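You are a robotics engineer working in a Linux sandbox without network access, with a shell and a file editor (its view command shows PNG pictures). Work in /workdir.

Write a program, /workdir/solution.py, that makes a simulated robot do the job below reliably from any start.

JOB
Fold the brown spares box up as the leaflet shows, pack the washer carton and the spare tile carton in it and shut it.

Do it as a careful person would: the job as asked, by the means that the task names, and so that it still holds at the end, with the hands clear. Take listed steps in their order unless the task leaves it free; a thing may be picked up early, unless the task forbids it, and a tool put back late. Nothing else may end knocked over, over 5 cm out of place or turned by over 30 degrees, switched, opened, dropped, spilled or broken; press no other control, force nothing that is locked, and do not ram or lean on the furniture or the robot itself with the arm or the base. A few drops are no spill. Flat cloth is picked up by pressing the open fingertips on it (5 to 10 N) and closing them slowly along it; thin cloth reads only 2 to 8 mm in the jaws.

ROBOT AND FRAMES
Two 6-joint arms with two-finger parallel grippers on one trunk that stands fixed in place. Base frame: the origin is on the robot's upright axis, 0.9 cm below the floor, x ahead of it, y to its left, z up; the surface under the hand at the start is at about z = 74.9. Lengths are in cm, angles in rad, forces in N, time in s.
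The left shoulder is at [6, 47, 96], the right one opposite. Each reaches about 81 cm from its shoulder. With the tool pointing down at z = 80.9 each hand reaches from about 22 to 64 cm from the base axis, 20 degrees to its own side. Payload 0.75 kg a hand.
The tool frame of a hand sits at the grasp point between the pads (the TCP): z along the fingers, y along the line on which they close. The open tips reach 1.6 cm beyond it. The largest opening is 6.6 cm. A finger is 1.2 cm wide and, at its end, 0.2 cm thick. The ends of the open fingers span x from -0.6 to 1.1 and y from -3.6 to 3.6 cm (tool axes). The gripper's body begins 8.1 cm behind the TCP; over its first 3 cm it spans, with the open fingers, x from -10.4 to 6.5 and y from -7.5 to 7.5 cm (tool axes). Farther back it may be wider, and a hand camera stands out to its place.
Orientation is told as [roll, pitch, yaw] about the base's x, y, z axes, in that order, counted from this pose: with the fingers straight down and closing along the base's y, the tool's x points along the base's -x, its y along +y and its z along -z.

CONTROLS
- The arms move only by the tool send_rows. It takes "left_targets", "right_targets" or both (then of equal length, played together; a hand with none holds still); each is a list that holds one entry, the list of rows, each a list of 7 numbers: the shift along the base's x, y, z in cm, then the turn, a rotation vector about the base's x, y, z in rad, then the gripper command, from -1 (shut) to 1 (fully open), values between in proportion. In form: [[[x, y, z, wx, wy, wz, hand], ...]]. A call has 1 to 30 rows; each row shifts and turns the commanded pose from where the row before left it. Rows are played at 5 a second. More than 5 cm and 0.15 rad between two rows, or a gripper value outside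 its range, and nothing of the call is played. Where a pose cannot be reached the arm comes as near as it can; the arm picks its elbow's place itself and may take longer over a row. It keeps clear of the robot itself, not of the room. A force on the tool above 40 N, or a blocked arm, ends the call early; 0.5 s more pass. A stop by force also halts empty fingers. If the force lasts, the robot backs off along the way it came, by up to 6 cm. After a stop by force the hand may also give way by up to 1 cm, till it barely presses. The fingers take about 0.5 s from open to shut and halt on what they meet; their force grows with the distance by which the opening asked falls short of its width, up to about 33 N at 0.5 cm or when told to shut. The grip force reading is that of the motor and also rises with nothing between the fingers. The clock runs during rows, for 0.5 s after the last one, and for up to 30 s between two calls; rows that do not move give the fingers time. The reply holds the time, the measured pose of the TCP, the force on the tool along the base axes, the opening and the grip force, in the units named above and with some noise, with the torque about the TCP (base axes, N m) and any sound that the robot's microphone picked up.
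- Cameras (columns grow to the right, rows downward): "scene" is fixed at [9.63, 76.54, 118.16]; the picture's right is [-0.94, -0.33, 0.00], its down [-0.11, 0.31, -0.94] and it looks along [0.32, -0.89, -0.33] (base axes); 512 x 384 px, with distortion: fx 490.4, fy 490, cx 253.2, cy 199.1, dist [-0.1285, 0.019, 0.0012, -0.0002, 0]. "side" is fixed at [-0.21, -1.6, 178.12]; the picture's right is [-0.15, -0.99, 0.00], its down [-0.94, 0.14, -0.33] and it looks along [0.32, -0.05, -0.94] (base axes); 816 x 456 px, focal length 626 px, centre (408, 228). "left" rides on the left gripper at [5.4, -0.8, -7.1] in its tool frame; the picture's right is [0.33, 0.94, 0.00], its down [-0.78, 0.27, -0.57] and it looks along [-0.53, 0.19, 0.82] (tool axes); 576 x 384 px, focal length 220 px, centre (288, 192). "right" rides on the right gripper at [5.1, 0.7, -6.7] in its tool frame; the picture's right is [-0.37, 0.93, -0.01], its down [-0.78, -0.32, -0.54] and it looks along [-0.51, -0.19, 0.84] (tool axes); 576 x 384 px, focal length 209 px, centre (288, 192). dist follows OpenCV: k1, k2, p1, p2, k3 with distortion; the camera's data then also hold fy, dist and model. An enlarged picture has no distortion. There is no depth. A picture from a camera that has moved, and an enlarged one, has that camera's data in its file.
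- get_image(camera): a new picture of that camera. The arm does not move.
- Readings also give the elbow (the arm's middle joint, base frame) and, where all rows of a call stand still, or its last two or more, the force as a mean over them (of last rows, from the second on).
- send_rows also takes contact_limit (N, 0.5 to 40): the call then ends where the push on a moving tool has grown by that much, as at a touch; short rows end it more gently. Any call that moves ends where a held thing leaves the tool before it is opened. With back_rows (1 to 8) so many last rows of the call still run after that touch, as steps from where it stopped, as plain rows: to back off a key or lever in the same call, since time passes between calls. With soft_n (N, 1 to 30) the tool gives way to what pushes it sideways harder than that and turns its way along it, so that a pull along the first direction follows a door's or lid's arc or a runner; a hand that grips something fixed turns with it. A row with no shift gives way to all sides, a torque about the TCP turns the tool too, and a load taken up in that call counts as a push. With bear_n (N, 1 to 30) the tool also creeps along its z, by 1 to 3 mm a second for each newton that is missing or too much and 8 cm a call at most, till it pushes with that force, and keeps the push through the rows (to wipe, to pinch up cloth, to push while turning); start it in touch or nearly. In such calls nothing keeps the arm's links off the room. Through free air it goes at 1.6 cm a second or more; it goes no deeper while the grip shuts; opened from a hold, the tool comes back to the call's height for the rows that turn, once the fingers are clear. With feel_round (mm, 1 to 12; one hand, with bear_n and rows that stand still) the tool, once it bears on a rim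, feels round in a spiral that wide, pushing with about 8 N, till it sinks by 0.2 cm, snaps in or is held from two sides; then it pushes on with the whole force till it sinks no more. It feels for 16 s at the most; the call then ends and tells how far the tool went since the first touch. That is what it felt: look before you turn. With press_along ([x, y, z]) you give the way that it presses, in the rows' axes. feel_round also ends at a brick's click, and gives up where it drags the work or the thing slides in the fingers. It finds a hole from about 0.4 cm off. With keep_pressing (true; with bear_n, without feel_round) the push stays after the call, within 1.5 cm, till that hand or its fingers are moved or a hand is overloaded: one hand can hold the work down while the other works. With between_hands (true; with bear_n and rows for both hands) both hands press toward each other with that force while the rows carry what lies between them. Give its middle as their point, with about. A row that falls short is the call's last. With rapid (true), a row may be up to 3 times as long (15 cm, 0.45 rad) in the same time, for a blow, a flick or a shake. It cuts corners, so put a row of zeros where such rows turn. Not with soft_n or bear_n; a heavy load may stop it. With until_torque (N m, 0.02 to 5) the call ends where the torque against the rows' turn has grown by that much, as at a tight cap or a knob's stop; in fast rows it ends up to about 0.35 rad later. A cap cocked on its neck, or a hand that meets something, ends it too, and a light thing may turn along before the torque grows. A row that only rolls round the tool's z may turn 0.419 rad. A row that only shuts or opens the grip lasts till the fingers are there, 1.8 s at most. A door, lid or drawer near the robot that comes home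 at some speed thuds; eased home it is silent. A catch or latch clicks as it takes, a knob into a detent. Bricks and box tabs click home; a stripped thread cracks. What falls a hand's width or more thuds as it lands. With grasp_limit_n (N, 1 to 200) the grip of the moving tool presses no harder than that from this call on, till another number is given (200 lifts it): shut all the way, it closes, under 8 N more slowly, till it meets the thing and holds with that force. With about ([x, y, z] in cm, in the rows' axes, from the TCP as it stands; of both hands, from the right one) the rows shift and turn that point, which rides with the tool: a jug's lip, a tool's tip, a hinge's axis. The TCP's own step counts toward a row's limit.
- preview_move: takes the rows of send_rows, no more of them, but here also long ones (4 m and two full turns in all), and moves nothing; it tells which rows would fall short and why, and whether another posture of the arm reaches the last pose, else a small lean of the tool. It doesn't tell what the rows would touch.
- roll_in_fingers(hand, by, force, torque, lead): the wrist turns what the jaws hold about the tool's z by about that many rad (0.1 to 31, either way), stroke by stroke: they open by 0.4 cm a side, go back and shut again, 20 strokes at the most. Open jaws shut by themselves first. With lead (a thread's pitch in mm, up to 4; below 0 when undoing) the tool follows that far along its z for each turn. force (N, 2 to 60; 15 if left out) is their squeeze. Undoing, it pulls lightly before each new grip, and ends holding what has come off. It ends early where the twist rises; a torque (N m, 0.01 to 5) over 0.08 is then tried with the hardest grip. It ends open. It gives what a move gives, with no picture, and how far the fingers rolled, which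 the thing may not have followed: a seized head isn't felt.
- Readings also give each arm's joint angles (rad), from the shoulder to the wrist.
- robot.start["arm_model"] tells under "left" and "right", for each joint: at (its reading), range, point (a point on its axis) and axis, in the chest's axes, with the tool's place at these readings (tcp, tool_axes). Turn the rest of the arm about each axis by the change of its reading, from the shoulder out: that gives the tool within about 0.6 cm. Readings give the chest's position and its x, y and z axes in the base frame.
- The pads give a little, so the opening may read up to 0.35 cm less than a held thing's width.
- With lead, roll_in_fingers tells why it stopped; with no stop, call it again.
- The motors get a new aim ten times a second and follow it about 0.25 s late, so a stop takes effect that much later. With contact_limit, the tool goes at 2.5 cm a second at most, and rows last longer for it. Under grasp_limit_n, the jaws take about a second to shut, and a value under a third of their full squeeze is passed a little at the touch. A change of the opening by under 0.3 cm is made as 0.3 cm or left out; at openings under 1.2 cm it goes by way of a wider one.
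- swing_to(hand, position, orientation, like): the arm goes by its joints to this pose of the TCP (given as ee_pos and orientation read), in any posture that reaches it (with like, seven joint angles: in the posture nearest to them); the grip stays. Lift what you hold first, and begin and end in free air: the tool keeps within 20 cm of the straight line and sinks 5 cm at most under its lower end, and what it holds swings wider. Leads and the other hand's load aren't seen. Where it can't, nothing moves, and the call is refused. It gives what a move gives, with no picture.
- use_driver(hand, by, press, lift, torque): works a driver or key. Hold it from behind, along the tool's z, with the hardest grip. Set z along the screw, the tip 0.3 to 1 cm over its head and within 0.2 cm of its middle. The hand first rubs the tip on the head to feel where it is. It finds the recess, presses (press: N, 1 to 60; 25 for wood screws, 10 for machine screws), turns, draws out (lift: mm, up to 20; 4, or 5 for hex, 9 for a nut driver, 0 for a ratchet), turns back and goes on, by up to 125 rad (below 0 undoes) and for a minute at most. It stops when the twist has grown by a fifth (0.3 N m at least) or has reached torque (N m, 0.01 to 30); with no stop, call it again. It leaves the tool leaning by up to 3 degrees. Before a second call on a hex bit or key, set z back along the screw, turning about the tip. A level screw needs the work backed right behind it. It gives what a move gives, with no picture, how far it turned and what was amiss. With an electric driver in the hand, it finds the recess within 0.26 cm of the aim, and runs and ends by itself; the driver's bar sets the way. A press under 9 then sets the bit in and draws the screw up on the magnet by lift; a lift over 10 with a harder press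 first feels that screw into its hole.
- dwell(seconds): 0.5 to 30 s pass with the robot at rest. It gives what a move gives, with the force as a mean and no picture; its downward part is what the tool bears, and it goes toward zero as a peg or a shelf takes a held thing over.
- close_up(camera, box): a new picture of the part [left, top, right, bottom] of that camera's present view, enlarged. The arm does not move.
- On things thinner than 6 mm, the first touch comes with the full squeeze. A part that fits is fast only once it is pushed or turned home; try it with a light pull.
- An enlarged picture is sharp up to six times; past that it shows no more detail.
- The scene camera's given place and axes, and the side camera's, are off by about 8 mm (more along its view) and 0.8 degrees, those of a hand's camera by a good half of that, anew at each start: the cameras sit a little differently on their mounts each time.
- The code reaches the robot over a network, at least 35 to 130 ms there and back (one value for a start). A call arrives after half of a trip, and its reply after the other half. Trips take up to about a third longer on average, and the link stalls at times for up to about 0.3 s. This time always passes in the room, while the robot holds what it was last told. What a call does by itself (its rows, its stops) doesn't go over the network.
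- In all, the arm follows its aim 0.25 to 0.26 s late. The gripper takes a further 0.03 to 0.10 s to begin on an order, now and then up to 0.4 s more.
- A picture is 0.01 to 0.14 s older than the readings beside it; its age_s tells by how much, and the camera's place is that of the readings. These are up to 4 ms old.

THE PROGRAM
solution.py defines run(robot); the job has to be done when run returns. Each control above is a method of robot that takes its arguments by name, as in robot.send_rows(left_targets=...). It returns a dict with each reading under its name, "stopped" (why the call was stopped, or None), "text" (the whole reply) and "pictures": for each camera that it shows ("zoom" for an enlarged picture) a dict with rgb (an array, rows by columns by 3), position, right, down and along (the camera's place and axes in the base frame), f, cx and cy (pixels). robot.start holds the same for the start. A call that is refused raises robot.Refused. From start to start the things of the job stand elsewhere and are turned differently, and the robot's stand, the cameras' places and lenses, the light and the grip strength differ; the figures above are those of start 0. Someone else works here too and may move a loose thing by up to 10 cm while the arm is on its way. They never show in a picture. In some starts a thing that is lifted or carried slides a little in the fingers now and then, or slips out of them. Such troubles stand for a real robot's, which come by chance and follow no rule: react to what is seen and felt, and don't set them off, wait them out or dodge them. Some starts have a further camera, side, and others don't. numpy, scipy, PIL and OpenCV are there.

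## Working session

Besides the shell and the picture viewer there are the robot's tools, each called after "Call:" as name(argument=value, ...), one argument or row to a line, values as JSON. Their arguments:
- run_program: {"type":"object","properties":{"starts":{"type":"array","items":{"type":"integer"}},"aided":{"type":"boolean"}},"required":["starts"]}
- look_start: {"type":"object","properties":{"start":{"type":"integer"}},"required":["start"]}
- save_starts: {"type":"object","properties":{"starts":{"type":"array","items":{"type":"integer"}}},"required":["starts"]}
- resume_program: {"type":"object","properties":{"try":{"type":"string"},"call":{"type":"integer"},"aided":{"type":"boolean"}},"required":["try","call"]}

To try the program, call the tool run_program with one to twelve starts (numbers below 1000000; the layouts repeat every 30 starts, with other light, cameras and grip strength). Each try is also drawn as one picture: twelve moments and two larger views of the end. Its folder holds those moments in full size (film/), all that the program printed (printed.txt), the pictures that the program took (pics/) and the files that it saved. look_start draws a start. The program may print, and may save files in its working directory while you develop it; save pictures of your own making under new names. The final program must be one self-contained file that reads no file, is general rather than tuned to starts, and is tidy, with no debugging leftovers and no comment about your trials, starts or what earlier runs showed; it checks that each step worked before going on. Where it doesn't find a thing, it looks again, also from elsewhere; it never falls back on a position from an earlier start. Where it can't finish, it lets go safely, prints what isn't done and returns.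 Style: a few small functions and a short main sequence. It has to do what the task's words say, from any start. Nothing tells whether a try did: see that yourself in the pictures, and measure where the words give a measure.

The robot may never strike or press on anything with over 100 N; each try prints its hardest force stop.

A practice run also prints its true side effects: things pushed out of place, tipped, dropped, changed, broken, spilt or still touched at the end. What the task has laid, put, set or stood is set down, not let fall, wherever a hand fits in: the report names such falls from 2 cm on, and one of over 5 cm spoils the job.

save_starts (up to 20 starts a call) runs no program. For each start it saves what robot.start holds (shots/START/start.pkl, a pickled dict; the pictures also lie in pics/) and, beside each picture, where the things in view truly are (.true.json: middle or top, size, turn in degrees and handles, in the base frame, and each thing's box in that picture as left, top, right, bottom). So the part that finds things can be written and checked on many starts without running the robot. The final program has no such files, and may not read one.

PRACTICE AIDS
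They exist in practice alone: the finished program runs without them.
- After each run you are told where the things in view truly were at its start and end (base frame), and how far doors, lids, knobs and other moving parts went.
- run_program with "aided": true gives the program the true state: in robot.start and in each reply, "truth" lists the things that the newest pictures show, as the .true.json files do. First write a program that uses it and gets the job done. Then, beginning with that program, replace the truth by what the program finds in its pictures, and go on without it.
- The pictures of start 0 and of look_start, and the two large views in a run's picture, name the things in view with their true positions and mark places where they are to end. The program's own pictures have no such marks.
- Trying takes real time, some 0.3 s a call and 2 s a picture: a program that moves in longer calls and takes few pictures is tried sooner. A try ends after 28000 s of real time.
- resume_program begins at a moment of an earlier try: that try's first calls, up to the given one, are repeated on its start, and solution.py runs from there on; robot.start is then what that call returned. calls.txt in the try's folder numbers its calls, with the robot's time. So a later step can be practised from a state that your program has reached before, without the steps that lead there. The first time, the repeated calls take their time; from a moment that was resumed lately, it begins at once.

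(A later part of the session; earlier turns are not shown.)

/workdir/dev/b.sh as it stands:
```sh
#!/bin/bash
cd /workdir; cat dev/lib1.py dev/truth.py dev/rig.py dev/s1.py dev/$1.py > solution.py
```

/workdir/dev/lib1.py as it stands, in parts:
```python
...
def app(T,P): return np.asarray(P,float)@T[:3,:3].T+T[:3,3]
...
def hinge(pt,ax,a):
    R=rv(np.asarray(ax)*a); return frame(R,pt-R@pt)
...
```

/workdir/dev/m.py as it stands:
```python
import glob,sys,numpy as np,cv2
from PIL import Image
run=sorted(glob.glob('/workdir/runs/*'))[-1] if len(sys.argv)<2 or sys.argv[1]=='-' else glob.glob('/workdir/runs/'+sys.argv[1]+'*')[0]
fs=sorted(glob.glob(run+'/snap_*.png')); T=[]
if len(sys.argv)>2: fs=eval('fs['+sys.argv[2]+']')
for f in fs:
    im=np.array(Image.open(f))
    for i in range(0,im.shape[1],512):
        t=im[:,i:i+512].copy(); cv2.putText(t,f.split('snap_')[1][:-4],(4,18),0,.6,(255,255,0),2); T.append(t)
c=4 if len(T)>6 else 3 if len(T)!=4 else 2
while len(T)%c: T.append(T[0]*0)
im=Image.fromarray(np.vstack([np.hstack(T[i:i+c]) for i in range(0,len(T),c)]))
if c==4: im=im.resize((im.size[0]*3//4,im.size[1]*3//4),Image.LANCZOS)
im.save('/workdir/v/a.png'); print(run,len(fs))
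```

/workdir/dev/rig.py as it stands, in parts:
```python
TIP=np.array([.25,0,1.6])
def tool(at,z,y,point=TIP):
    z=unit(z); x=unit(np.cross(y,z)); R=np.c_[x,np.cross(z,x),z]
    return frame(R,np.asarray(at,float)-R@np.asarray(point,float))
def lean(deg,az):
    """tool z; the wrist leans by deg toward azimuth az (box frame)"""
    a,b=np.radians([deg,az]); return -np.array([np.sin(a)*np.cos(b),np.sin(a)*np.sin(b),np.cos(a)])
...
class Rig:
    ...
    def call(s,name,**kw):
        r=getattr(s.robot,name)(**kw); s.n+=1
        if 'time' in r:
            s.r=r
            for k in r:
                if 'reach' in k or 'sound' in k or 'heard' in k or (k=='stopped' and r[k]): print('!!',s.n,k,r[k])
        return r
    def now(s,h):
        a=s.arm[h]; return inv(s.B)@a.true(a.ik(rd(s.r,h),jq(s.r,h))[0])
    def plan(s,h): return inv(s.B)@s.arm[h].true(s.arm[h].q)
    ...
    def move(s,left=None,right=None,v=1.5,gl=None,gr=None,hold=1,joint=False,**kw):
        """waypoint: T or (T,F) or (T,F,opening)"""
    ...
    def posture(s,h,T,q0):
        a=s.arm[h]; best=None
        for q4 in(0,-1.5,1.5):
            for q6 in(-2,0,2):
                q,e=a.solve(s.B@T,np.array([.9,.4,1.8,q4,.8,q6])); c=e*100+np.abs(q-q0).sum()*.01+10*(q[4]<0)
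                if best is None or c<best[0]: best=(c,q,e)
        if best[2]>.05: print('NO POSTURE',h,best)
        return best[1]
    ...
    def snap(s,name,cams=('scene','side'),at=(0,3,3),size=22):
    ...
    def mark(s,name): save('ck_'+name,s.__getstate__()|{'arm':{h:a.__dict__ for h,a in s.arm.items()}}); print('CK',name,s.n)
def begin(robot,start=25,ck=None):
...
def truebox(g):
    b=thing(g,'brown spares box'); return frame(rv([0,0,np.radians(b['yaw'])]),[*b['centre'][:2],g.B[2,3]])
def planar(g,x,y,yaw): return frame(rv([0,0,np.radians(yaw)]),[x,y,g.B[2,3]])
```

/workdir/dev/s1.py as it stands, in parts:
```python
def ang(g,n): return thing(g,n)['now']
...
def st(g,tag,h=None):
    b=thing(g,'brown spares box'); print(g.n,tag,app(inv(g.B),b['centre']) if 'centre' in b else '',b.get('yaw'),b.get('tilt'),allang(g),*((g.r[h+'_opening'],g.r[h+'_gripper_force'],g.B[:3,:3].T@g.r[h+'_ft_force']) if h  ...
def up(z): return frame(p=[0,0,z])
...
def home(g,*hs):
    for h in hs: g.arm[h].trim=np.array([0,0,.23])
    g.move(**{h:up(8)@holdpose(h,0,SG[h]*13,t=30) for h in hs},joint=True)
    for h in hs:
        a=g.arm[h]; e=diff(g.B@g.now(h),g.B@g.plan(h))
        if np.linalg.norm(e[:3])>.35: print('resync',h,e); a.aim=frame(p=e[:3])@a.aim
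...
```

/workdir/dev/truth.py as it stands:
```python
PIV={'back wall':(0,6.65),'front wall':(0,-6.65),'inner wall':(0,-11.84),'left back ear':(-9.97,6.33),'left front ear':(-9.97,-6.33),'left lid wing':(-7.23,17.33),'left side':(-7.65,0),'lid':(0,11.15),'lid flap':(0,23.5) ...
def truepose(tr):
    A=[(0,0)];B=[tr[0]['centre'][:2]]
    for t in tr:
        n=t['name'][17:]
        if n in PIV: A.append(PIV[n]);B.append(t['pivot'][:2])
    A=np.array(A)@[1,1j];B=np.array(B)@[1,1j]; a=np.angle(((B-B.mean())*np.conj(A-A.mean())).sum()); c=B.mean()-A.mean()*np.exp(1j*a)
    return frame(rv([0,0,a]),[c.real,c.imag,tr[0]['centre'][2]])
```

View /workdir/v/leaf.png

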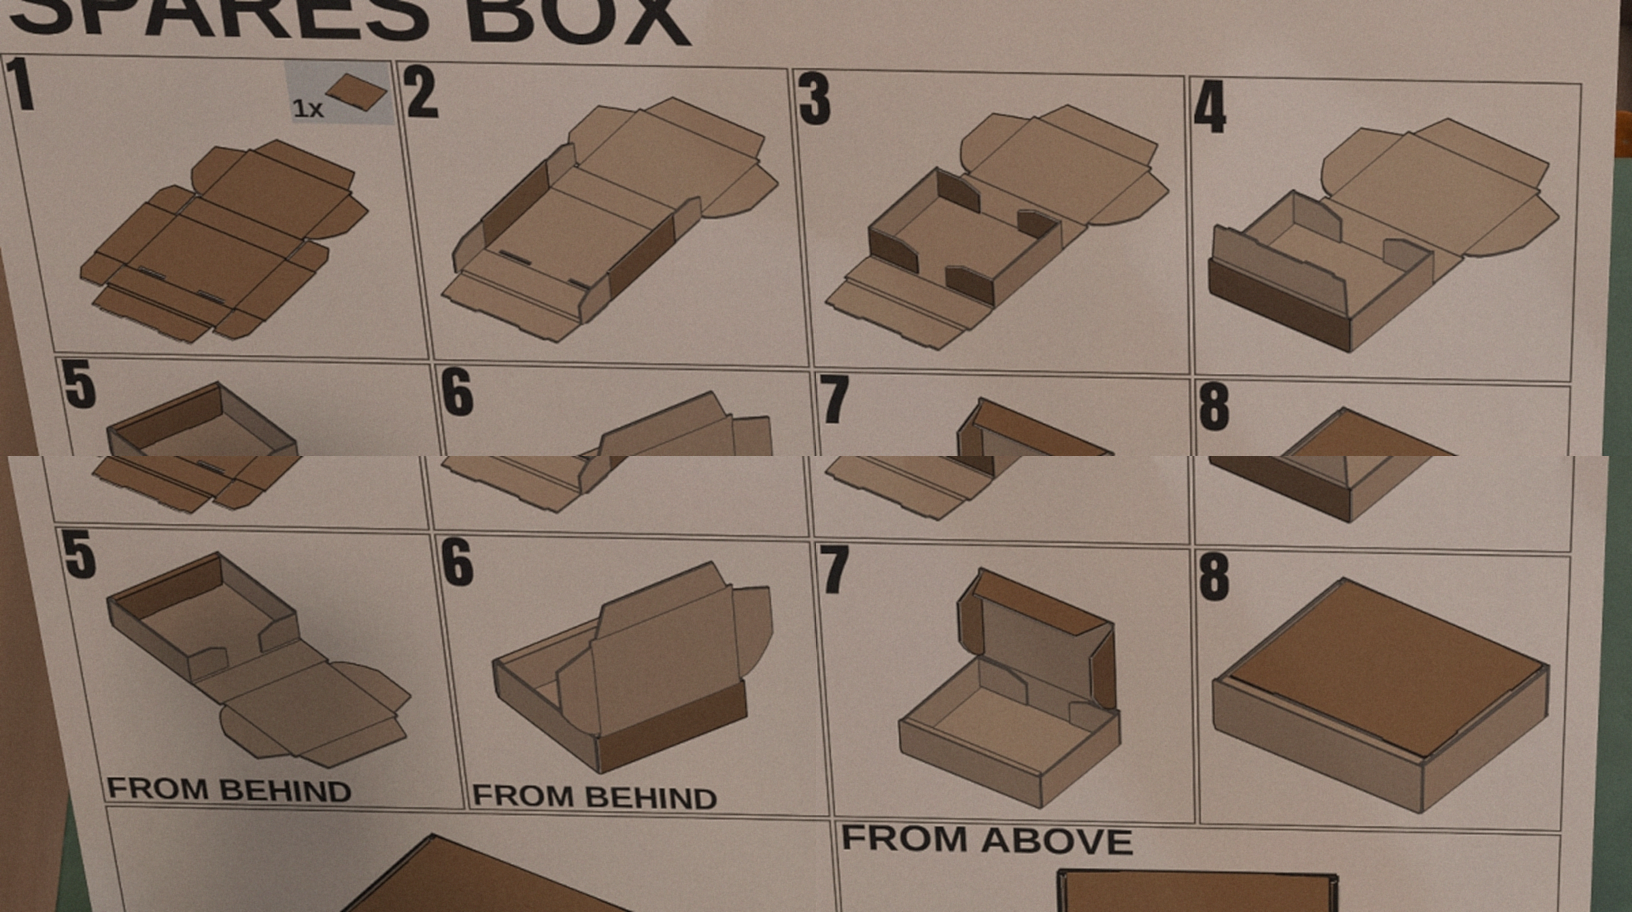

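View /workdir/v/a.png

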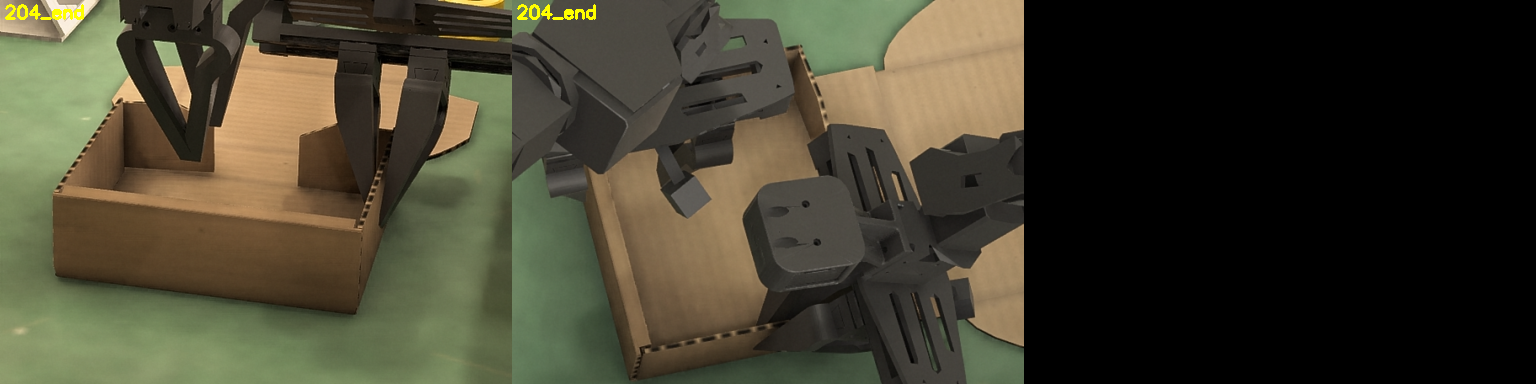

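```bash
cd /workdir && cat > dev/e15.py <<'E'
def run(robot):
    g=begin(robot,ck='044_start25/ck_g'); g.B=truebox(g)
    T=lambda z,y=-6.15: tool([0,y,z],lean(10,270),-X)
    g.move(T(8),joint=True,gl=3); g.move(T(5.3))
    for P in(6,12,18,26):
        g.move((T(4.85),-P*Z),hold=3); st(g,P,'left'); print(app(g.now('left'),TIP)); print([k for k in g.r if 'left' not in k and 'right' not in k])
    print(g.r['text'][-400:])
    g.snap('p',size=12); g.move(T(8)); st(g,'free'); g.mark('h')
    print([t for t in g.r['truth'] if 'lid' in t['name'] or 'inner' in t['name']][:2])
E
dev/b.sh e15
```

```text
(no output)
```

Call:
resume_program(
  try="044_start25",
  call=204,
  aided=true,
)

```text
start 25: the program ran to its end; ended at 572 s after 9 calls; force stops 0; side effects: spares box right side is still touched; picture: runs/045_start25/film.png
truly, at the start (base frame, cm): brown spares box middle [33.1, -1.1, 73.2], turned -98.0 degrees; washer carton middle [30.9, 19.5, 74.0], turned 36.0 degrees; brown spares box inside top [33.2, -1.1, 73.3], turned -98.0 degrees; spare tile carton middle [42.1, 13.7, 74.0], turned 139.0 degrees; brown spares box right side middle [31.6, -10.9, 73.2], turned to -0.0 degrees (shut 90.0, open 0.0); brown spares box back wall middle [41.9, -2.4, 73.2], turned to -0.0 degrees (shut 90.0, open 0.0); brown spares box right back ear middle [40.4, -12.1, 73.2], turned to 0.0 degrees (shut 90.0, open 0.0); brown spares box front wall middle [24.2, 0.3, 73.2], turned to -0.0 degrees (shut 90.0, open 0.0); brown spares box right front ear middle [22.5, -9.5, 73.2], turned to -0.0 degrees (shut 90.0, open 0.0); brown spares box wall top middle [21.7, 0.6, 73.2], turned to -0.0 degrees (shut 90.0, open 0.0); brown spares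 box left side middle [34.5, 8.8, 73.2], turned to -0.0 degrees (shut 90.0, open 0.0); brown spares box left back ear middle [43.3, 7.4, 73.2], turned to 0.0 degrees (shut 90.0, open 0.0); brown spares box lid middle [50.2, -3.6, 73.2], turned to -0.0 degrees (shut 90.0, open 0.0); brown spares box right lid wing middle [49.2, -12.4, 73.2], turned to 0.0 degrees (shut 90.0, open 0.0); brown spares box inner wall middle [19.2, 1.0, 73.2], turned to 0.0 degrees (shut 90.0, open 0.0); leaflet middle [62.8, 29.7, 86.3], turned -92.0 degrees
truly, at the end (base frame, cm): brown spares box middle [34.8, 0.9, 73.2], turned 180.0 degrees; washer carton middle [29.8, 30.1, 74.0], turned -1.0 degrees; brown spares box inside top [34.8, 0.7, 73.3], turned 180.0 degrees; spare tile carton middle [40.8, 30.2, 74.0], turned -180.0 degrees; brown spares box right side middle [27.1, 0.9, 75.4], turned to 90.2 degrees (shut 90.0, open 0.0); brown spares box wall top middle [34.8, 7.3, 77.7], turned to 80.6 degrees (shut 90.0, open 0.0); brown spares box right back ear middle [29.7, -5.5, 75.4], turned to 87.5 degrees (shut 90.0, open 0.0); brown spares box right front ear middle [30.0, 7.2, 75.4], turned to 89.6 degrees (shut 90.0, open 0.0); brown spares box inner wall middle [34.8, 6.9, 75.6], turned to 98.4 degrees (shut 90.0, open 0.0); brown spares box front wall middle [34.8, 7.6, 75.4], turned to 89.4 degrees (shut 90.0, open 0.0); brown spares box back wall middle [34.8, -8.0, 73.2], turned to -0.2 degrees (shut 90.0, open 0.0); brown spares box left side middle [42.5, 0.9, 75.4], turned to 88.7 degrees (shut 90.0, open 0.0); brown spares box left back ear middle [39.9, -5.6, 75.5], turned to 85.4 degrees (shut 90.0, open 0.0); brown spares box right lid wing middle [25.9, -16.7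, 73.2], turned to 0.9 degrees (shut 90.0, open 0.0); brown spares box lid middle [34.8, -16.4, 73.2], turned to 0.0 degrees (shut 90.0, open 0.0); brown spares box left lid wing middle [43.6, -16.7, 73.2], turned to 0.3 degrees (shut 90.0, open 0.0)
truly, parts that move: brown spares box right side turns from 90 (shut) to 0 (open) degrees: -0 at the start, -0 to 90.2 on the way, 90.2 at the end; brown spares box back wall turns from 90 (shut) to 0 (open) degrees: -0 at the start, -0.3 to 0.2 on the way, -0.2 at the end; brown spares box right back ear turns from 90 (shut) to 0 (open) degrees: 0 at the start, 0 to 87.6 on the way, 87.5 at the end; brown spares box front wall turns from 90 (shut) to 0 (open) degrees: -0 at the start, -0 to 90.7 on the way, 89.4 at the end; brown spares box right front ear turns from 90 (shut) to 0 (open) degrees: -0 at the start, -0 to 93.2 on the way, 89.6 at the end; brown spares box wall top turns from 90 (shut) to 0 (open) degrees: -0 at the start, -0 to 98.4 on the way, 80.6 at the end; brown spares box left side turns from 90 (shut) to 0 (open) degrees: -0 at the start, -0 to 91.5 on the way, 88.7 at the end; brown spares box left back ear turns from 90 (shut) to 0 (open) degrees: 0 at the start, 0 to 85.5 on the way, 85.4 at the end
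NEAR 205 0.4 (8, 23, (np.int64(1), np.int64(9)))
207 6 [0.   0.   0.15] 180.0 0 FW=90 IW=102 LBE=85 LFE=90 LS=88 RBE=88 RFE=90 RLW=1 RS=90 WT=77 3.01 0.0 [0.1 0.9 1.2]
[ 0.05 -6.18  5.45]
['stopped', 'text', 'time', 'chest position', 'chest axes', 'truth', 'pictures']
208 12 [0.   0.   0.15] 180.0 0 FW=90 IW=101 LBE=85 LFE=90 LS=89 RBE=88 RFE=90 RLW=1 RS=90 WT=78 3.01 0.1 [-0.   1.4  3.2]
[ 0.31 -6.55  4.83]
['stopped', 'text', 'time', 'chest position', 'chest axes', 'truth', 'pictures']
!! 209 heard click, click
209 18 [0.   0.1  0.15] 180.0 0 FW=89 IW=98 LBE=85 LFE=90 LS=89 RBE=88 RFE=90 RLW=1 RS=90 WT=81 3.04 0.5 [ 0.1  0.7 10.2]
[ 0.31 -6.58  4.78]
['stopped', 'text', 'time', 'chest position', 'chest axes', 'heard', 'truth', 'pictures']
210 26 [0.   0.   0.15] 180.0 0 FW=89 IW=98 LBE=85 LFE=90 LS=89 RBE=88 RFE=90 RLW=1 RS=90 WT=81 3.04 0.9 [-2.2  3.8 16.9]
[ 0.31 -6.57  4.77]
['stopped', 'text', 'time', 'chest position', 'chest axes', 'truth', 'pictures']
 -0.6]
right_mean force: [0.43, 1.34, -1.05]
right_torque: [-0.04, -0.01, 0.02]
right_opening: 0.22
right_gripper_force: 16.8
right_joint angles: [1.028, 0.661, 0.0, 1.813, 1.127, 0.346, -1.569]
right_elbow: [17.91, -27.21, 116.01]
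left joints allow a turn about the tool's z of: [2.269, -3.84]
chest position: [0.01, 0.0, 95.99]
chest axes: [[1.0, 0.0, 0.0002], [0.0, 1.0, 0.0], [-0.0002, 0.0, 1.0]]
213 free [0.   0.   0.15] 180.0 0 FW=89 IW=98 LBE=85 LFE=90 LS=89 RBE=88 RFE=90 RLW=1 RS=90 WT=81
CK h 213
[{'name': 'brown spares box inner wall', 'centre': [34.8, 6.9, 75.6], 'handles': [[34.8, 6.8, 74.2]], 'moves': 'turns', 'axis': [1.0, 0.0, 0.0], 'pivot': [34.8, 6.9, 77.8], 'now': 98.4, 'shut_open': [90.0, 0.0]}, {'name': 'brown spares box right lid wing', 'centre': [25.9, -16.7, 73.2], 'handles': [[24.7, -17.7, 73.2]], 'moves': 'turns', 'axis': [0.0, 1.0, 0.0], 'pivot': [27.6, -16.4, 73.2], 'now': 0.9, 'shut_open': [90.0, 0.0]}]
```

```bash
cd /workdir && cat >> dev/s1.py <<'E'
def LID(b): return hinge(np.array([0,6.65,.15]),X,np.radians(b))
FG=tool([0,-6.3,1.3],-Z,-Y)
def gripfront(g):
    g.move(up(5)@FG,joint=True,gl=4,grasp_limit_n=200); g.move(FG); g.move(gl=0,hold=3); st(g,'front','left')
def back(g):
    tilt=lambda a:up(a/50)@hinge(np.array([0,-6.8,0]),X,np.radians(a)); G=lambda y:tool([0,y,.15],-Y,Z); t=28
    g.move([tilt(t/2)@FG,tilt(t)@FG]); st(g,'tilt')
    g.move(right=tilt(t)@LID(-3)@G(29),joint=True,gr=6.6); g.move(right=tilt(t)@LID(-3)@G(20.5)); g.move(gr=0,hold=3); st(g,'lid','right'); g.snap('lid',at=(0,8,8))
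    A=np.linspace(0,1,10)[1:]
    g.move([tilt(t*max(0,1-2*a))@FG for a in A],[tilt(t*max(0,1-2*a))@LID(90*a)@G(20.5) for a in A]); st(g,'up','right'); g.snap('up',at=(0,8,8))
    g.call('dwell',seconds=10); g.move(right=[LID(b)@G(20.5) for b in(80,70,60,53)]); g.move(gr=6.6,hold=2); g.move(right=LID(53)@G(29)); st(g,'rest')
def wing(g,s,b=53,top=130):
    G=lambda y,a=0:LID(b)@hinge(np.array([s*7.25,0,.15]),-s*Y,np.radians(a))@tool([s*9.9,y,.15],-Y,-s*Z)
    g.move(right=G(29),joint=True,gr=6.6); g.move(right=G(19.5)); g.move(gr=0,hold=3); st(g,'wing','right')
    g.move(right=[G(19.5,a) for a in np.linspace(0,top,10)[1:]]); st(g,'rolled','right'); g.snap('wing',at=(0,12,10))
    g.call('dwell',seconds=3); g.move(right=[G(19.5,a) for a in np.linspace(top,70,4)[1:]]); g.move(gr=2,hold=2); g.move(right=G(29,70)); st(g,'rest')
E
cat > dev/e16.py <<'E'
def run(robot):
    g=begin(robot,ck='045_start25/ck_h'); g.B=truebox(g)
    g.move(right=g.plan('right')); g.move(gr=3,hold=2); g.move(right=up(6)@g.plan('right')); g.move(right=tool([5,32,22],lean(45,90),-Y),joint=True); st(g,'free')
    gripfront(g); back(g); g.mark('i'); wing(g,1); wing(g,-1); g.mark('j'); g.snap('end',at=(0,12,10))
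E
dev/b.sh e16
```

```text
(no output)
```

Call:
resume_program(
  try="045_start25",
  call=213,
  aided=true,
)

```text
start 25: the program ran to its end; ended at 692 s after 46 calls; force stops 0; side effects: spares box roll is still touched; picture: runs/046_start25/film.png
truly, at the start (base frame, cm): brown spares box middle [33.1, -1.1, 73.2], turned -98.0 degrees; washer carton middle [30.9, 19.5, 74.0], turned 36.0 degrees; brown spares box inside top [33.2, -1.1, 73.3], turned -98.0 degrees; spare tile carton middle [42.1, 13.7, 74.0], turned 139.0 degrees; brown spares box right side middle [31.6, -10.9, 73.2], turned to -0.0 degrees (shut 90.0, open 0.0); brown spares box back wall middle [41.9, -2.4, 73.2], turned to -0.0 degrees (shut 90.0, open 0.0); brown spares box right back ear middle [40.4, -12.1, 73.2], turned to 0.0 degrees (shut 90.0, open 0.0); brown spares box front wall middle [24.2, 0.3, 73.2], turned to -0.0 degrees (shut 90.0, open 0.0); brown spares box right front ear middle [22.5, -9.5, 73.2], turned to -0.0 degrees (shut 90.0, open 0.0); brown spares box wall top middle [21.7, 0.6, 73.2], turned to -0.0 degrees (shut 90.0, open 0.0); brown spares box left side middle [34.5, 8.8, 73.2], turned to -0.0 degrees (shut 90.0, open 0.0); brown spares box left back ear middle [43.3, 7.4, 73.2], turned to 0.0 degrees (shut 90.0, open 0.0); brown spares box lid middle [50.2, -3.6, 73.2], turned to -0.0 degrees (shut 90.0, open 0.0); brown spares box right lid wing middle [49.2, -12.4, 73.2], turned to 0.0 degrees (shut 90.0, open 0.0); brown spares box inner wall middle [19.2, 1.0, 73.2], turned to 0.0 degrees (shut 90.0, open 0.0); leaflet middle [62.8, 29.7, 86.3], turned -92.0 degrees
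truly, at the end (base frame, cm): brown spares box middle [36.7, 0.0, 73.2], turned 180.0 degrees; washer carton middle [29.8, 30.1, 74.0], turned -1.0 degrees; brown spares box inside top [36.7, -0.2, 73.3], turned 180.0 degrees; spare tile carton middle [40.8, 30.2, 74.0], turned -180.0 degrees; brown spares box wall top middle [36.7, 6.2, 77.6], turned to 93.9 degrees (shut 90.0, open 0.0); brown spares box front wall middle [36.7, 6.6, 75.4], turned to 90.6 degrees (shut 90.0, open 0.0); brown spares box inner wall middle [36.7, 5.9, 75.4], turned to 85.5 degrees (shut 90.0, open 0.0); brown spares box right side middle [29.0, 0.0, 75.4], turned to 90.2 degrees (shut 90.0, open 0.0); brown spares box left side middle [44.3, -0.1, 75.4], turned to 89.8 degrees (shut 90.0, open 0.0); brown spares box right back ear middle [31.5, -6.4, 75.4], turned to 87.4 degrees (shut 90.0, open 0.0); brown spares box left back ear middle [41.8, -6.6, 75.4], turned to 85.3 degrees (shut 90.0, open 0.0); brown spares box back wall middle [36.6, -9.0, 73.2], turned to 0.0 degrees (shut 90.0, open 0.0); brown spares box lid middle [36.6, -17.4, 73.2], turned to -0.0 degrees (shut 90.0, open 0.0); brown spares box right lid wing middle [27.7, -17.6, 73.2], turned to 0.9 degrees (shut 90.0, open 0.0); brown spares box left lid wing middle [45.5, -17.7, 73.2], turned to 0.3 degrees (shut 90.0, open 0.0); brown spares box lid flap middle [36.6, -25.3, 73.2], turned to 0.1 degrees (shut 90.0, open 0.0)
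truly, parts that move: brown spares box right side turns from 90 (shut) to 0 (open) degrees: -0 at the start, -0 to 90.2 on the way, 90.2 at the end; brown spares box back wall turns from 90 (shut) to 0 (open) degrees: -0 at the start, -0.5 to 0.2 on the way, 0 at the end; brown spares box right back ear turns from 90 (shut) to 0 (open) degrees: 0 at the start, 0 to 87.5 on the way, 87.4 at the end; brown spares box front wall turns from 90 (shut) to 0 (open) degrees: -0 at the start, -0 to 90.7 on the way, 90.6 at the end; brown spares box right front ear turns from 90 (shut) to 0 (open) degrees: -0 at the start, -0 to -0 on the way, -0 at the end; brown spares box wall top turns from 90 (shut) to 0 (open) degrees: -0 at the start, -0 to 93.9 on the way, 93.9 at the end; brown spares box left side turns from 90 (shut) to 0 (open) degrees: -0 at the start, -0 to 89.8 on the way, 89.8 at the end; brown spares box left back ear turns from 90 (shut) to 0 (open) degrees: 0 at the start, 0 to 85.4 on the way, 85.3 at the end
NEAR 217 0.2 (2, 52, (np.int64(9), np.int64(9)))
218 free [-1.   -1.8   0.15] 179.0 0 FW=89 IW=98 LBE=85 LS=89 RBE=88 RLW=1 RS=90 WT=81
221 front [-1.7   0.5   0.15] 180.0 0 FW=91 IW=86 LBE=85 LS=90 RBE=87 RLW=1 RS=90 WT=93 0.0 18.2 [ 3.8 -7.5 25. ]
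222 tilt [-1.7   0.5   0.15] 180.0 1 FW=89 IW=86 LBE=85 LS=90 RBE=87 RLW=1 RS=90 WT=94
225 lid [-1.6   0.5   0.15] 180.0 0 FW=89 IW=86 LBE=85 LS=90 RBE=87 RLW=1 RS=90 WT=94 0.0 3.7 [0.5 0.6 1. ]
228 up [-1.8   0.8   0.15] 180.0 0 FW=91 IW=86 LBE=85 LS=90 RBE=87 RLW=1 RS=90 WT=94 0.0 3.9 [ 3.6  5.8 -0.1]
234 rest [-1.8   0.9   0.15] 180.0 0 FW=91 IW=86 LBE=85 LS=90 RBE=87 RLW=1 RS=90 WT=94
CK i 234
!! 235 right hand out of reach, approached as far as the arm can row 29 (row 29: the arm can't take that pose from this posture; short by 0.5 cm and 0.052 rad)
!! 236 right hand out of reach, approached as far as the arm can row 1 (row 1: the arm can't take that pose from this posture; short by 0.5 cm and 0.052 rad)
238 wing [-1.9   0.9   0.15] 180.0 0 FW=91 IW=86 LBE=85 LS=90 RBE=87 RS=90 WT=94 0.0 0.0 [2.8 1.7 0.9]
!! 239 right hand out of reach, approached as far as the arm can row 22 (row 22: joint 4 at its end (1 is at the shoulder); short by 0.2 cm and 0.105 rad)
239 rolled [-1.9   0.9   0.15] 180.0 0 FW=91 IW=86 LBE=85 LS=90 RBE=87 RLW=1 RS=90 WT=94 0.0 0.0 [ 6.7  5.9 -1.7]
245 rest [-1.9   0.9   0.15] 180.0 0 FW=91 IW=86 LBE=85 LS=90 RBE=87 RLW=1 RS=90 WT=94
!! 246 right hand out of reach, approached as far as the arm can row 26 (row 26: the arm is stretched; short by 0.5 cm and 0.017 rad)
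!! 247 right hand out of reach, approached as far as the arm can row 1 (row 1: the arm is stretched; short by 0.5 cm and 0.035 rad)
!! 248 right hand out of reach, approached as far as the arm can row 4 (row 4: the arm is stretched; short by 0.3 cm and 0.017 rad)
250 wing [-1.9   0.9   0.15] 180.0 0 FW=91 IW=86 LBE=85 LS=90 RBE=87 RLW=1 RS=90 WT=94 0.0 0.1 [-1.  -1.6 -1. ]
251 rolled [-1.9   0.9   0.15] 180.0 0 FW=91 IW=86 LBE=85 LS=90 RBE=87 RLW=1 RS=90 WT=94 0.0 0.0 [6.1 0.6 0.7]
257 rest [-1.9   0.9   0.15] 180.0 0 FW=91 IW=86 LBE=85 LS=90 RBE=87 RLW=1 RS=90 WT=94
CK j 257
```

```bash
cd /workdir && python3 dev/m.py
```

```text
/workdir/runs/046_start25 5
```

View /workdir/v/a.png

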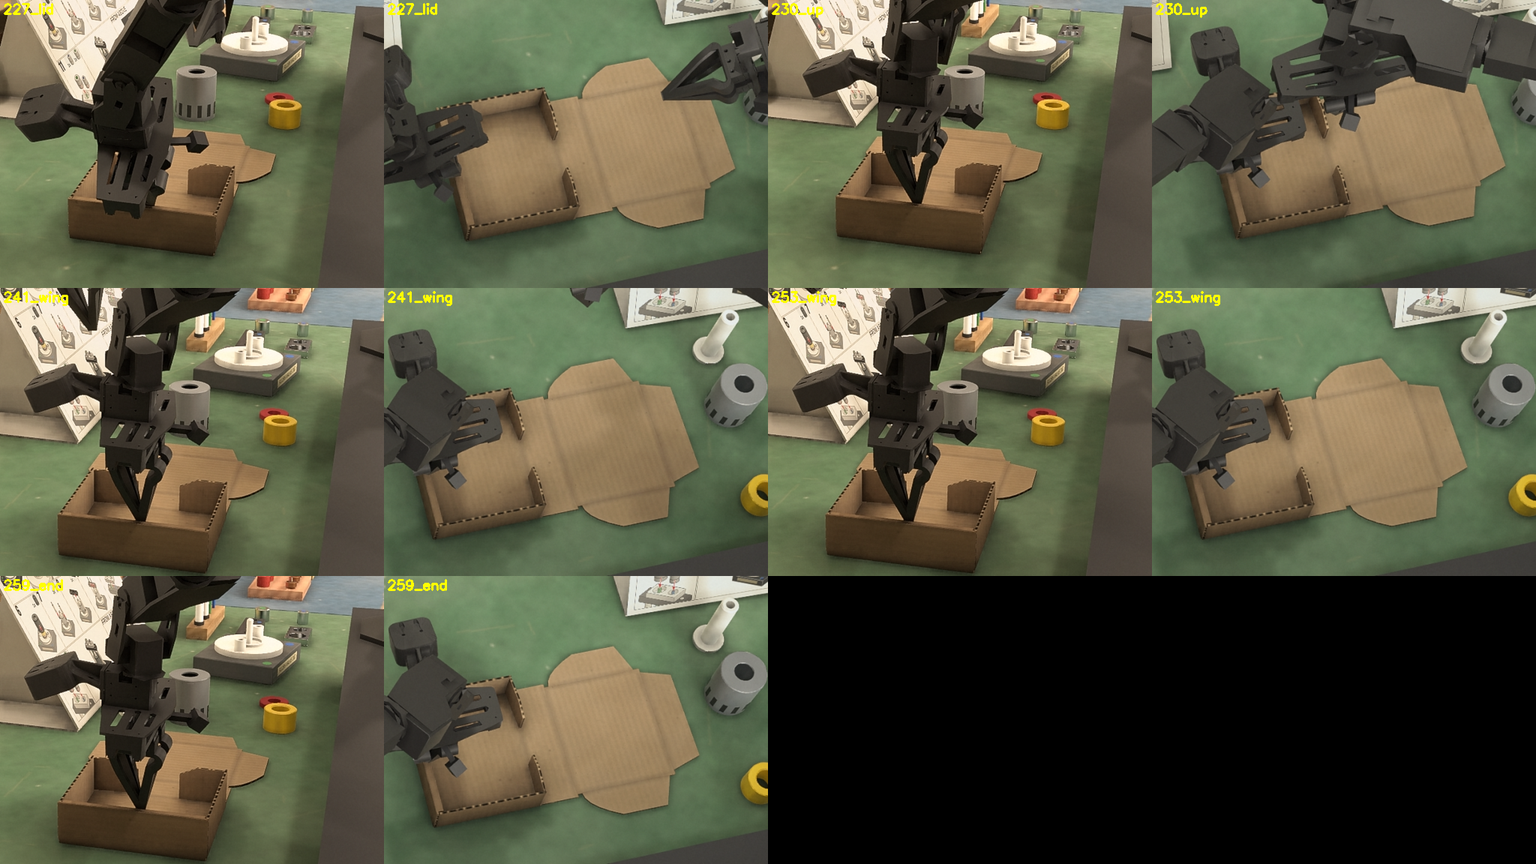

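```bash
cd /workdir && cat > dev/off.py <<'E'
for f in('lib1','truth','rig','s1'): exec(open(f'/workdir/dev/{f}.py').read())
g=begin(None,ck='045_start25/ck_h'); g.B=truebox(g)
E
cat > dev/t10.py <<'E'
exec(open('dev/off.py').read())
a=g.arm['right']; print(a.rng.T)
for x,y in((35,1),(36,-5)):
  g.B=planar(g,x,y,180)
  for b in(53,70):
    for s in(1,-1):
      G=lambda y,t=0:LID(b)@hinge(np.array([s*7.25,0,.15]),-s*Y,np.radians(t))@tool([s*9.9,y,.15],-Y,-s*Z)
      print(x,y,b,s,*[g.posture('right',G(*k),a.q) for k in((25,0),(19.5,0),(19.5,130))])
E
python3 dev/t10.py
```

```text
[[-3.05 -1.82  0.03 -3.05 -1.83 -3.05]
 [ 3.05  1.22  3.11  3.05  2.2   3.05]]
35 1 53 1 [ 0.74 -0.04  2.4  -2.16 -0.54 -0.06] [0.83 0.15 2.35 1.26 0.45 2.84] [ 0.76  0.22  2.17  1.04  0.54 -0.99]
35 1 53 -1 [ 0.42  0.42  1.71  0.77  0.91 -0.04] [ 0.49  0.54  1.67  0.82  0.81 -0.07] [ 0.58  0.43  1.82  0.86  0.73 -2.31]
35 1 70 1 [ 0.97  0.06  2.03  0.26  0.8  -2.33] [ 1.    0.2   2.04  0.3   0.65 -2.36] [ 0.93  0.31  1.85  0.29  0.75 -0.14]
35 1 70 -1 [0.62 0.5  1.37 0.3  1.11 0.5 ] [0.65 0.6  1.38 0.32 0.99 0.5 ] [ 0.74  0.52  1.5   0.3   0.93 -1.68]
36 -5 53 1 [ 0.52 -0.12  2.49  0.96  0.7   2.91] [0.63 0.07 2.47 1.24 0.55 2.69] [ 0.59  0.15  2.28  1.05  0.62 -1.15]
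36 -5 53 -1 [ 0.28  0.39  1.76  0.76  0.98 -0.16] [ 0.35  0.5   1.75  0.83  0.87 -0.2 ] [ 0.44  0.38  1.91  0.87  0.79 -2.45]
36 -5 70 1 [ 0.83 -0.06  2.18  0.31  0.81 -2.51] [ 0.87  0.09  2.2   0.37  0.63 -2.56] [ 0.8   0.2   2.01  0.35  0.73 -0.31]
36 -5 70 -1 [0.5  0.43 1.49 0.33 1.1  0.37] [0.53 0.52 1.52 0.35 0.97 0.35] [ 0.63  0.43  1.65  0.34  0.9  -1.84]
```

```bash
cd /workdir && python3 - <<'E'
s=open('dev/s1.py').read()
s=s[:s.index('def wing(')]+'''def wing(g,s,b=53,top=130):
    def G(y,a=0,b=72):
        T=hinge(np.array([s*7.25,0,.15]),-s*Y,np.radians(a))@tool([s*9.9,y,.15],-Y,-s*Z)
        return LID(b)@hinge(np.array([0,y+1.5,.15]),X,np.radians(72-b))@T
    g.move(right=G(29,0,b),joint=True,gr=6.6); g.move(right=G(19.5,0,b)); g.move(right=G(19.5,0,b+5),gr=2); g.move(right=G(19.5)); g.move(gr=0,hold=2); st(g,'wing','right')
    g.move(right=[G(19.5,a) for a in np.linspace(0,top,10)[1:]]); st(g,'rolled','right'); g.snap('wing',at=(0,12,10))
    g.call('dwell',seconds=3); g.move(right=[G(19.5,a) for a in np.linspace(top,70,4)[1:]]); g.move(gr=2,hold=2); g.move(right=[G(21,70,b),G(29,70,b)]); st(g,'rest')
def letgo(g,h,w=3):
    T=g.now(h); g.move(**{h:T}); g.move(**{'g'+h[0]:w},hold=2); g.move(**{h:up(6)@T})
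'''
open('dev/s1.py','w').write(s)
E
cat > dev/e16.py <<'E'
def run(robot):
    g=begin(robot,ck='045_start25/ck_h'); g.B=truebox(g); home(g,'left')
    letgo(g,'right'); st(g,'free'); g.move(right=tool([5,30,22],lean(20,90),-Y),joint=True); st(g,'free'); g.B=truebox(g)
    gripfront(g); back(g); g.mark('i'); g.B=truebox(g); wing(g,1); wing(g,-1); g.mark('j'); g.snap('end',at=(0,12,10))
E
dev/b.sh e16
```

```text
(no output)
```

Call:
resume_program(
  try="045_start25",
  call=213,
  aided=true,
)

```text
start 25: the program ran to its end; ended at 717 s after 53 calls; force stops 0; side effects: spares box front is still touched; spares box inner is still touched; picture: runs/047_start25/film.png
truly, at the start (base frame, cm): brown spares box middle [33.1, -1.1, 73.2], turned -98.0 degrees; washer carton middle [30.9, 19.5, 74.0], turned 36.0 degrees; brown spares box inside top [33.2, -1.1, 73.3], turned -98.0 degrees; spare tile carton middle [42.1, 13.7, 74.0], turned 139.0 degrees; brown spares box right side middle [31.6, -10.9, 73.2], turned to -0.0 degrees (shut 90.0, open 0.0); brown spares box back wall middle [41.9, -2.4, 73.2], turned to -0.0 degrees (shut 90.0, open 0.0); brown spares box right back ear middle [40.4, -12.1, 73.2], turned to 0.0 degrees (shut 90.0, open 0.0); brown spares box front wall middle [24.2, 0.3, 73.2], turned to -0.0 degrees (shut 90.0, open 0.0); brown spares box right front ear middle [22.5, -9.5, 73.2], turned to -0.0 degrees (shut 90.0, open 0.0); brown spares box wall top middle [21.7, 0.6, 73.2], turned to -0.0 degrees (shut 90.0, open 0.0); brown spares box left side middle [34.5, 8.8, 73.2], turned to -0.0 degrees (shut 90.0, open 0.0); brown spares box left back ear middle [43.3, 7.4, 73.2], turned to 0.0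 degrees (shut 90.0, open 0.0); brown spares box lid middle [50.2, -3.6, 73.2], turned to -0.0 degrees (shut 90.0, open 0.0); brown spares box right lid wing middle [49.2, -12.4, 73.2], turned to 0.0 degrees (shut 90.0, open 0.0); brown spares box inner wall middle [19.2, 1.0, 73.2], turned to 0.0 degrees (shut 90.0, open 0.0); leaflet middle [62.8, 29.7, 86.3], turned -92.0 degrees
truly, at the end (base frame, cm): brown spares box middle [35.5, 1.5, 73.4], turned 179.0 degrees; washer carton middle [29.8, 30.1, 74.0], turned -1.0 degrees; brown spares box inside top [35.5, 1.3, 73.6], turned 179.0 degrees; spare tile carton middle [40.8, 30.2, 74.0], turned -180.0 degrees; brown spares box inner wall middle [35.7, 7.6, 75.7], turned to 99.1 degrees (shut 90.0, open 0.0); brown spares box front wall middle [35.7, 8.2, 75.6], turned to 89.6 degrees (shut 90.0, open 0.0); brown spares box wall top middle [35.7, 7.9, 77.9], turned to 81.4 degrees (shut 90.0, open 0.0); brown spares box left front ear middle [40.5, 7.8, 75.7], turned to 89.6 degrees (shut 90.0, open 0.0); brown spares box right front ear middle [30.9, 8.0, 75.6], turned to 89.6 degrees (shut 90.0, open 0.0); brown spares box left side middle [43.2, 1.4, 75.8], turned to 88.9 degrees (shut 90.0, open 0.0); brown spares box right side middle [27.9, 1.7, 75.7], turned to 90.2 degrees (shut 90.0, open 0.0); brown spares box lid flap middle [35.0, -18.7, 86.3], turned to -0.7 degrees (shut 90.0, open 0.0); brown spares box left back ear middle [40.5, -5.1, 75.8], turned to 85.8 degrees (shut 90.0, open 0.0); brown spares box right back ear middle [30.3, -4.8, 75.7], turned to 87.8 degrees (shut 90.0, open 0.0); brown spares box left lid wing middle [44.0, -13.3, 81.1], turned to 0.3 degrees (shut 90.0, open 0.0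); brown spares box back wall middle [35.3, -6.8, 75.1], turned to 42.2 degrees (shut 90.0, open 0.0)
truly, parts that move: brown spares box right side turns from 90 (shut) to 0 (open) degrees: -0 at the start, -0 to 90.2 on the way, 90.2 at the end; brown spares box back wall turns from 90 (shut) to 0 (open) degrees: -0 at the start, -0.9 to 84.8 on the way, 42.2 at the end; brown spares box right back ear turns from 90 (shut) to 0 (open) degrees: 0 at the start, 0 to 89.2 on the way, 87.8 at the end; brown spares box front wall turns from 90 (shut) to 0 (open) degrees: -0 at the start, -0 to 90.5 on the way, 89.6 at the end; brown spares box right front ear turns from 90 (shut) to 0 (open) degrees: -0 at the start, -0 to 89.6 on the way, 89.6 at the end; brown spares box wall top turns from 90 (shut) to 0 (open) degrees: -0 at the start, -0 to 83.9 on the way, 81.4 at the end; brown spares box left side turns from 90 (shut) to 0 (open) degrees: -0 at the start, -0 to 88.9 on the way, 88.9 at the end; brown spares box left back ear turns from 90 (shut) to 0 (open) degrees: 0 at the start, 0 to 89.1 on the way, 85.8 at the end
resync left [ 0.33 -0.4   1.17 -0.    0.01 -0.01]
218 free [-0.7  -0.9   0.15] 179.0 0 FW=89 IW=98 LBE=85 LS=89 RBE=88 RLW=1 RS=90 WT=81
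220 free [-0.7  -0.9   0.15] 179.0 0 FW=89 IW=98 LBE=85 LS=89 RBE=88 RS=90 WT=81
224 front [-0.    0.1   0.15] 179.0 0 FW=90 IW=99 LBE=85 LS=89 RBE=88 RLW=1 RS=90 WT=81 0.84 33.3 [-0.01  0.3   1.4 ]
225 tilt [ 0.11 -0.8   3.85] 178.0 28 BW=-1 FW=90 IW=99 LBE=85 LS=89 RBE=88 RLW=1 RS=90 WT=81
229 lid [ 0.02 -1.    4.25] 178.0 31 BW=5 FW=90 IW=99 LBE=85 LS=89 L=-6 LF=-2 RBE=88 RLW=1 RS=90 WT=82 0.24 17.4 [ 1.55  2.63 -0.1 ]
232 up [-0.11  0.4   1.35] 178.0 8 BW=85 FW=90 IW=97 LBE=89 LS=89 L=3 LF=-2 RBE=89 RLW=1 RS=90 WT=84 0.24 17.1 [ 4.06  8.27 -4.1 ]
238 rest [-0.01  0.3   0.45] 178.0 2 BW=42 FW=90 IW=99 LBE=86 LS=89 LF=-1 RBE=88 RLW=1 RS=90 WT=81
CK i 238
244 wing [0.   0.   0.45] 179.0 1 BW=42 FW=90 IW=99 LBE=86 LS=89 LF=-1 RBE=88 RLW=1 RS=90 WT=81 0.0 16.6 [ 1.02  2.24 -0.1 ]
245 rolled [0.   0.   0.45] 179.0 1 BW=42 FW=90 IW=99 LBE=86 LS=89 LF=-1 RBE=88 RLW=1 RS=90 WT=81 0.0 17.0 [2.83 2.   0.6 ]
251 rest [0.   0.   0.45] 179.0 1 BW=42 FW=90 IW=99 LBE=86 LS=89 LF=-1 RBE=88 RLW=1 RS=90 WT=81
257 wing [0.   0.   0.35] 179.0 1 BW=42 FW=90 IW=99 LBE=86 LS=89 LF=-1 RBE=88 RLW=1 RS=90 WT=81 0.0 0.1 [ 2.78  3.5  -1.1 ]
258 rolled [0.   0.   0.35] 179.0 1 BW=42 FW=90 IW=99 LBE=86 LS=89 LF=-1 RBE=88 RLW=1 RS=90 WT=81 0.0 0.1 [-4.56 -4.06 -0.6 ]
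264 rest [0.   0.   0.35] 179.0 1 BW=42 FW=90 IW=99 LBE=86 LS=89 LF=-1 RBE=88 RLW=1 RS=90 WT=81
CK j 264
```

```bash
cd /workdir && python3 dev/m.py
```

```text
/workdir/runs/047_start25 5
```

View /workdir/v/a.png

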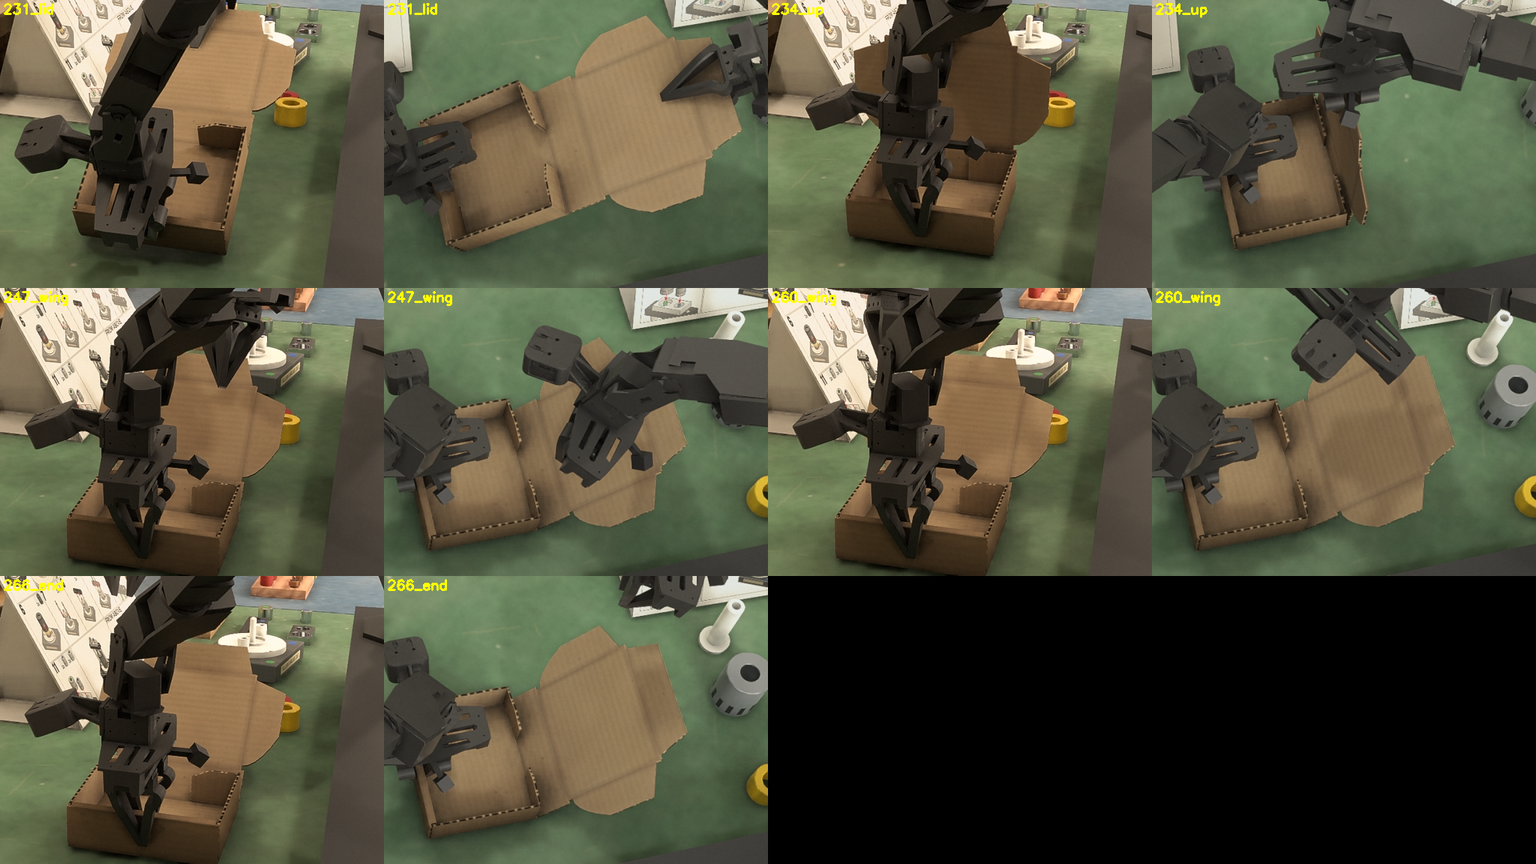

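```bash
cd /workdir && cat >> dev/s1.py <<'E'
def crease(g,s,b,hold=10):
    """back finger at (u,d) from the wing hinge; jaws point psi from the flat wing"""
    def G(u,d,psi,w,y=18.5,b=72):
        j=np.array([s*np.cos(np.radians(psi)),0,np.sin(np.radians(psi))]); T=tool([s*(7.25+u),y,d],-Y,j,[.25,-w/2,1.6])
        return LID(b)@hinge(np.array([0,y+1.5,.15]),X,np.radians(min(15,72-b)))@T,np.zeros(3),w
    g.move(right=G(-.5,-1.8,60,6.6,29,b),joint=True); g.move(right=[G(-.5,-1.8,60,6.6,b=b),G(-.5,0,50,5,b=b+5),G(-.5,0,50,5,b=58)]); st(g,'behind'); g.snap('behind',at=(0,12,10),size=16)
    g.move(right=[G(-.8,0,70,2.9,b=58),G(-1.6,0,90,2.6,b=58),G(-2.3,0,90,1.9,b=58)],v=.4); st(g,'in','right'); g.move(gr=0,hold=2); st(g,'shut','right'); g.snap('shut',at=(0,12,10),size=16)
    g.call('dwell',seconds=hold); g.move(right=[G(-2.3,0,90,5.5,b=58)],hold=2); g.move(right=[G(-2.3,-.5,90,6,b=b),G(-2.3,-.5,90,6,29,b)]); st(g,'rest')
E
cat > dev/e17.py <<'E'
def run(robot):
    g=begin(robot,ck='047_start25/ck_i'); g.B=truebox(g)
    for s in(1,-1): wing(g,s,ang(g,'back wall')+1); crease(g,s,ang(g,'back wall')+1,10+10*(s<0))
    g.mark('j'); g.snap('end',at=(0,12,10))
E
dev/b.sh e17
```

```text
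(no output)
```

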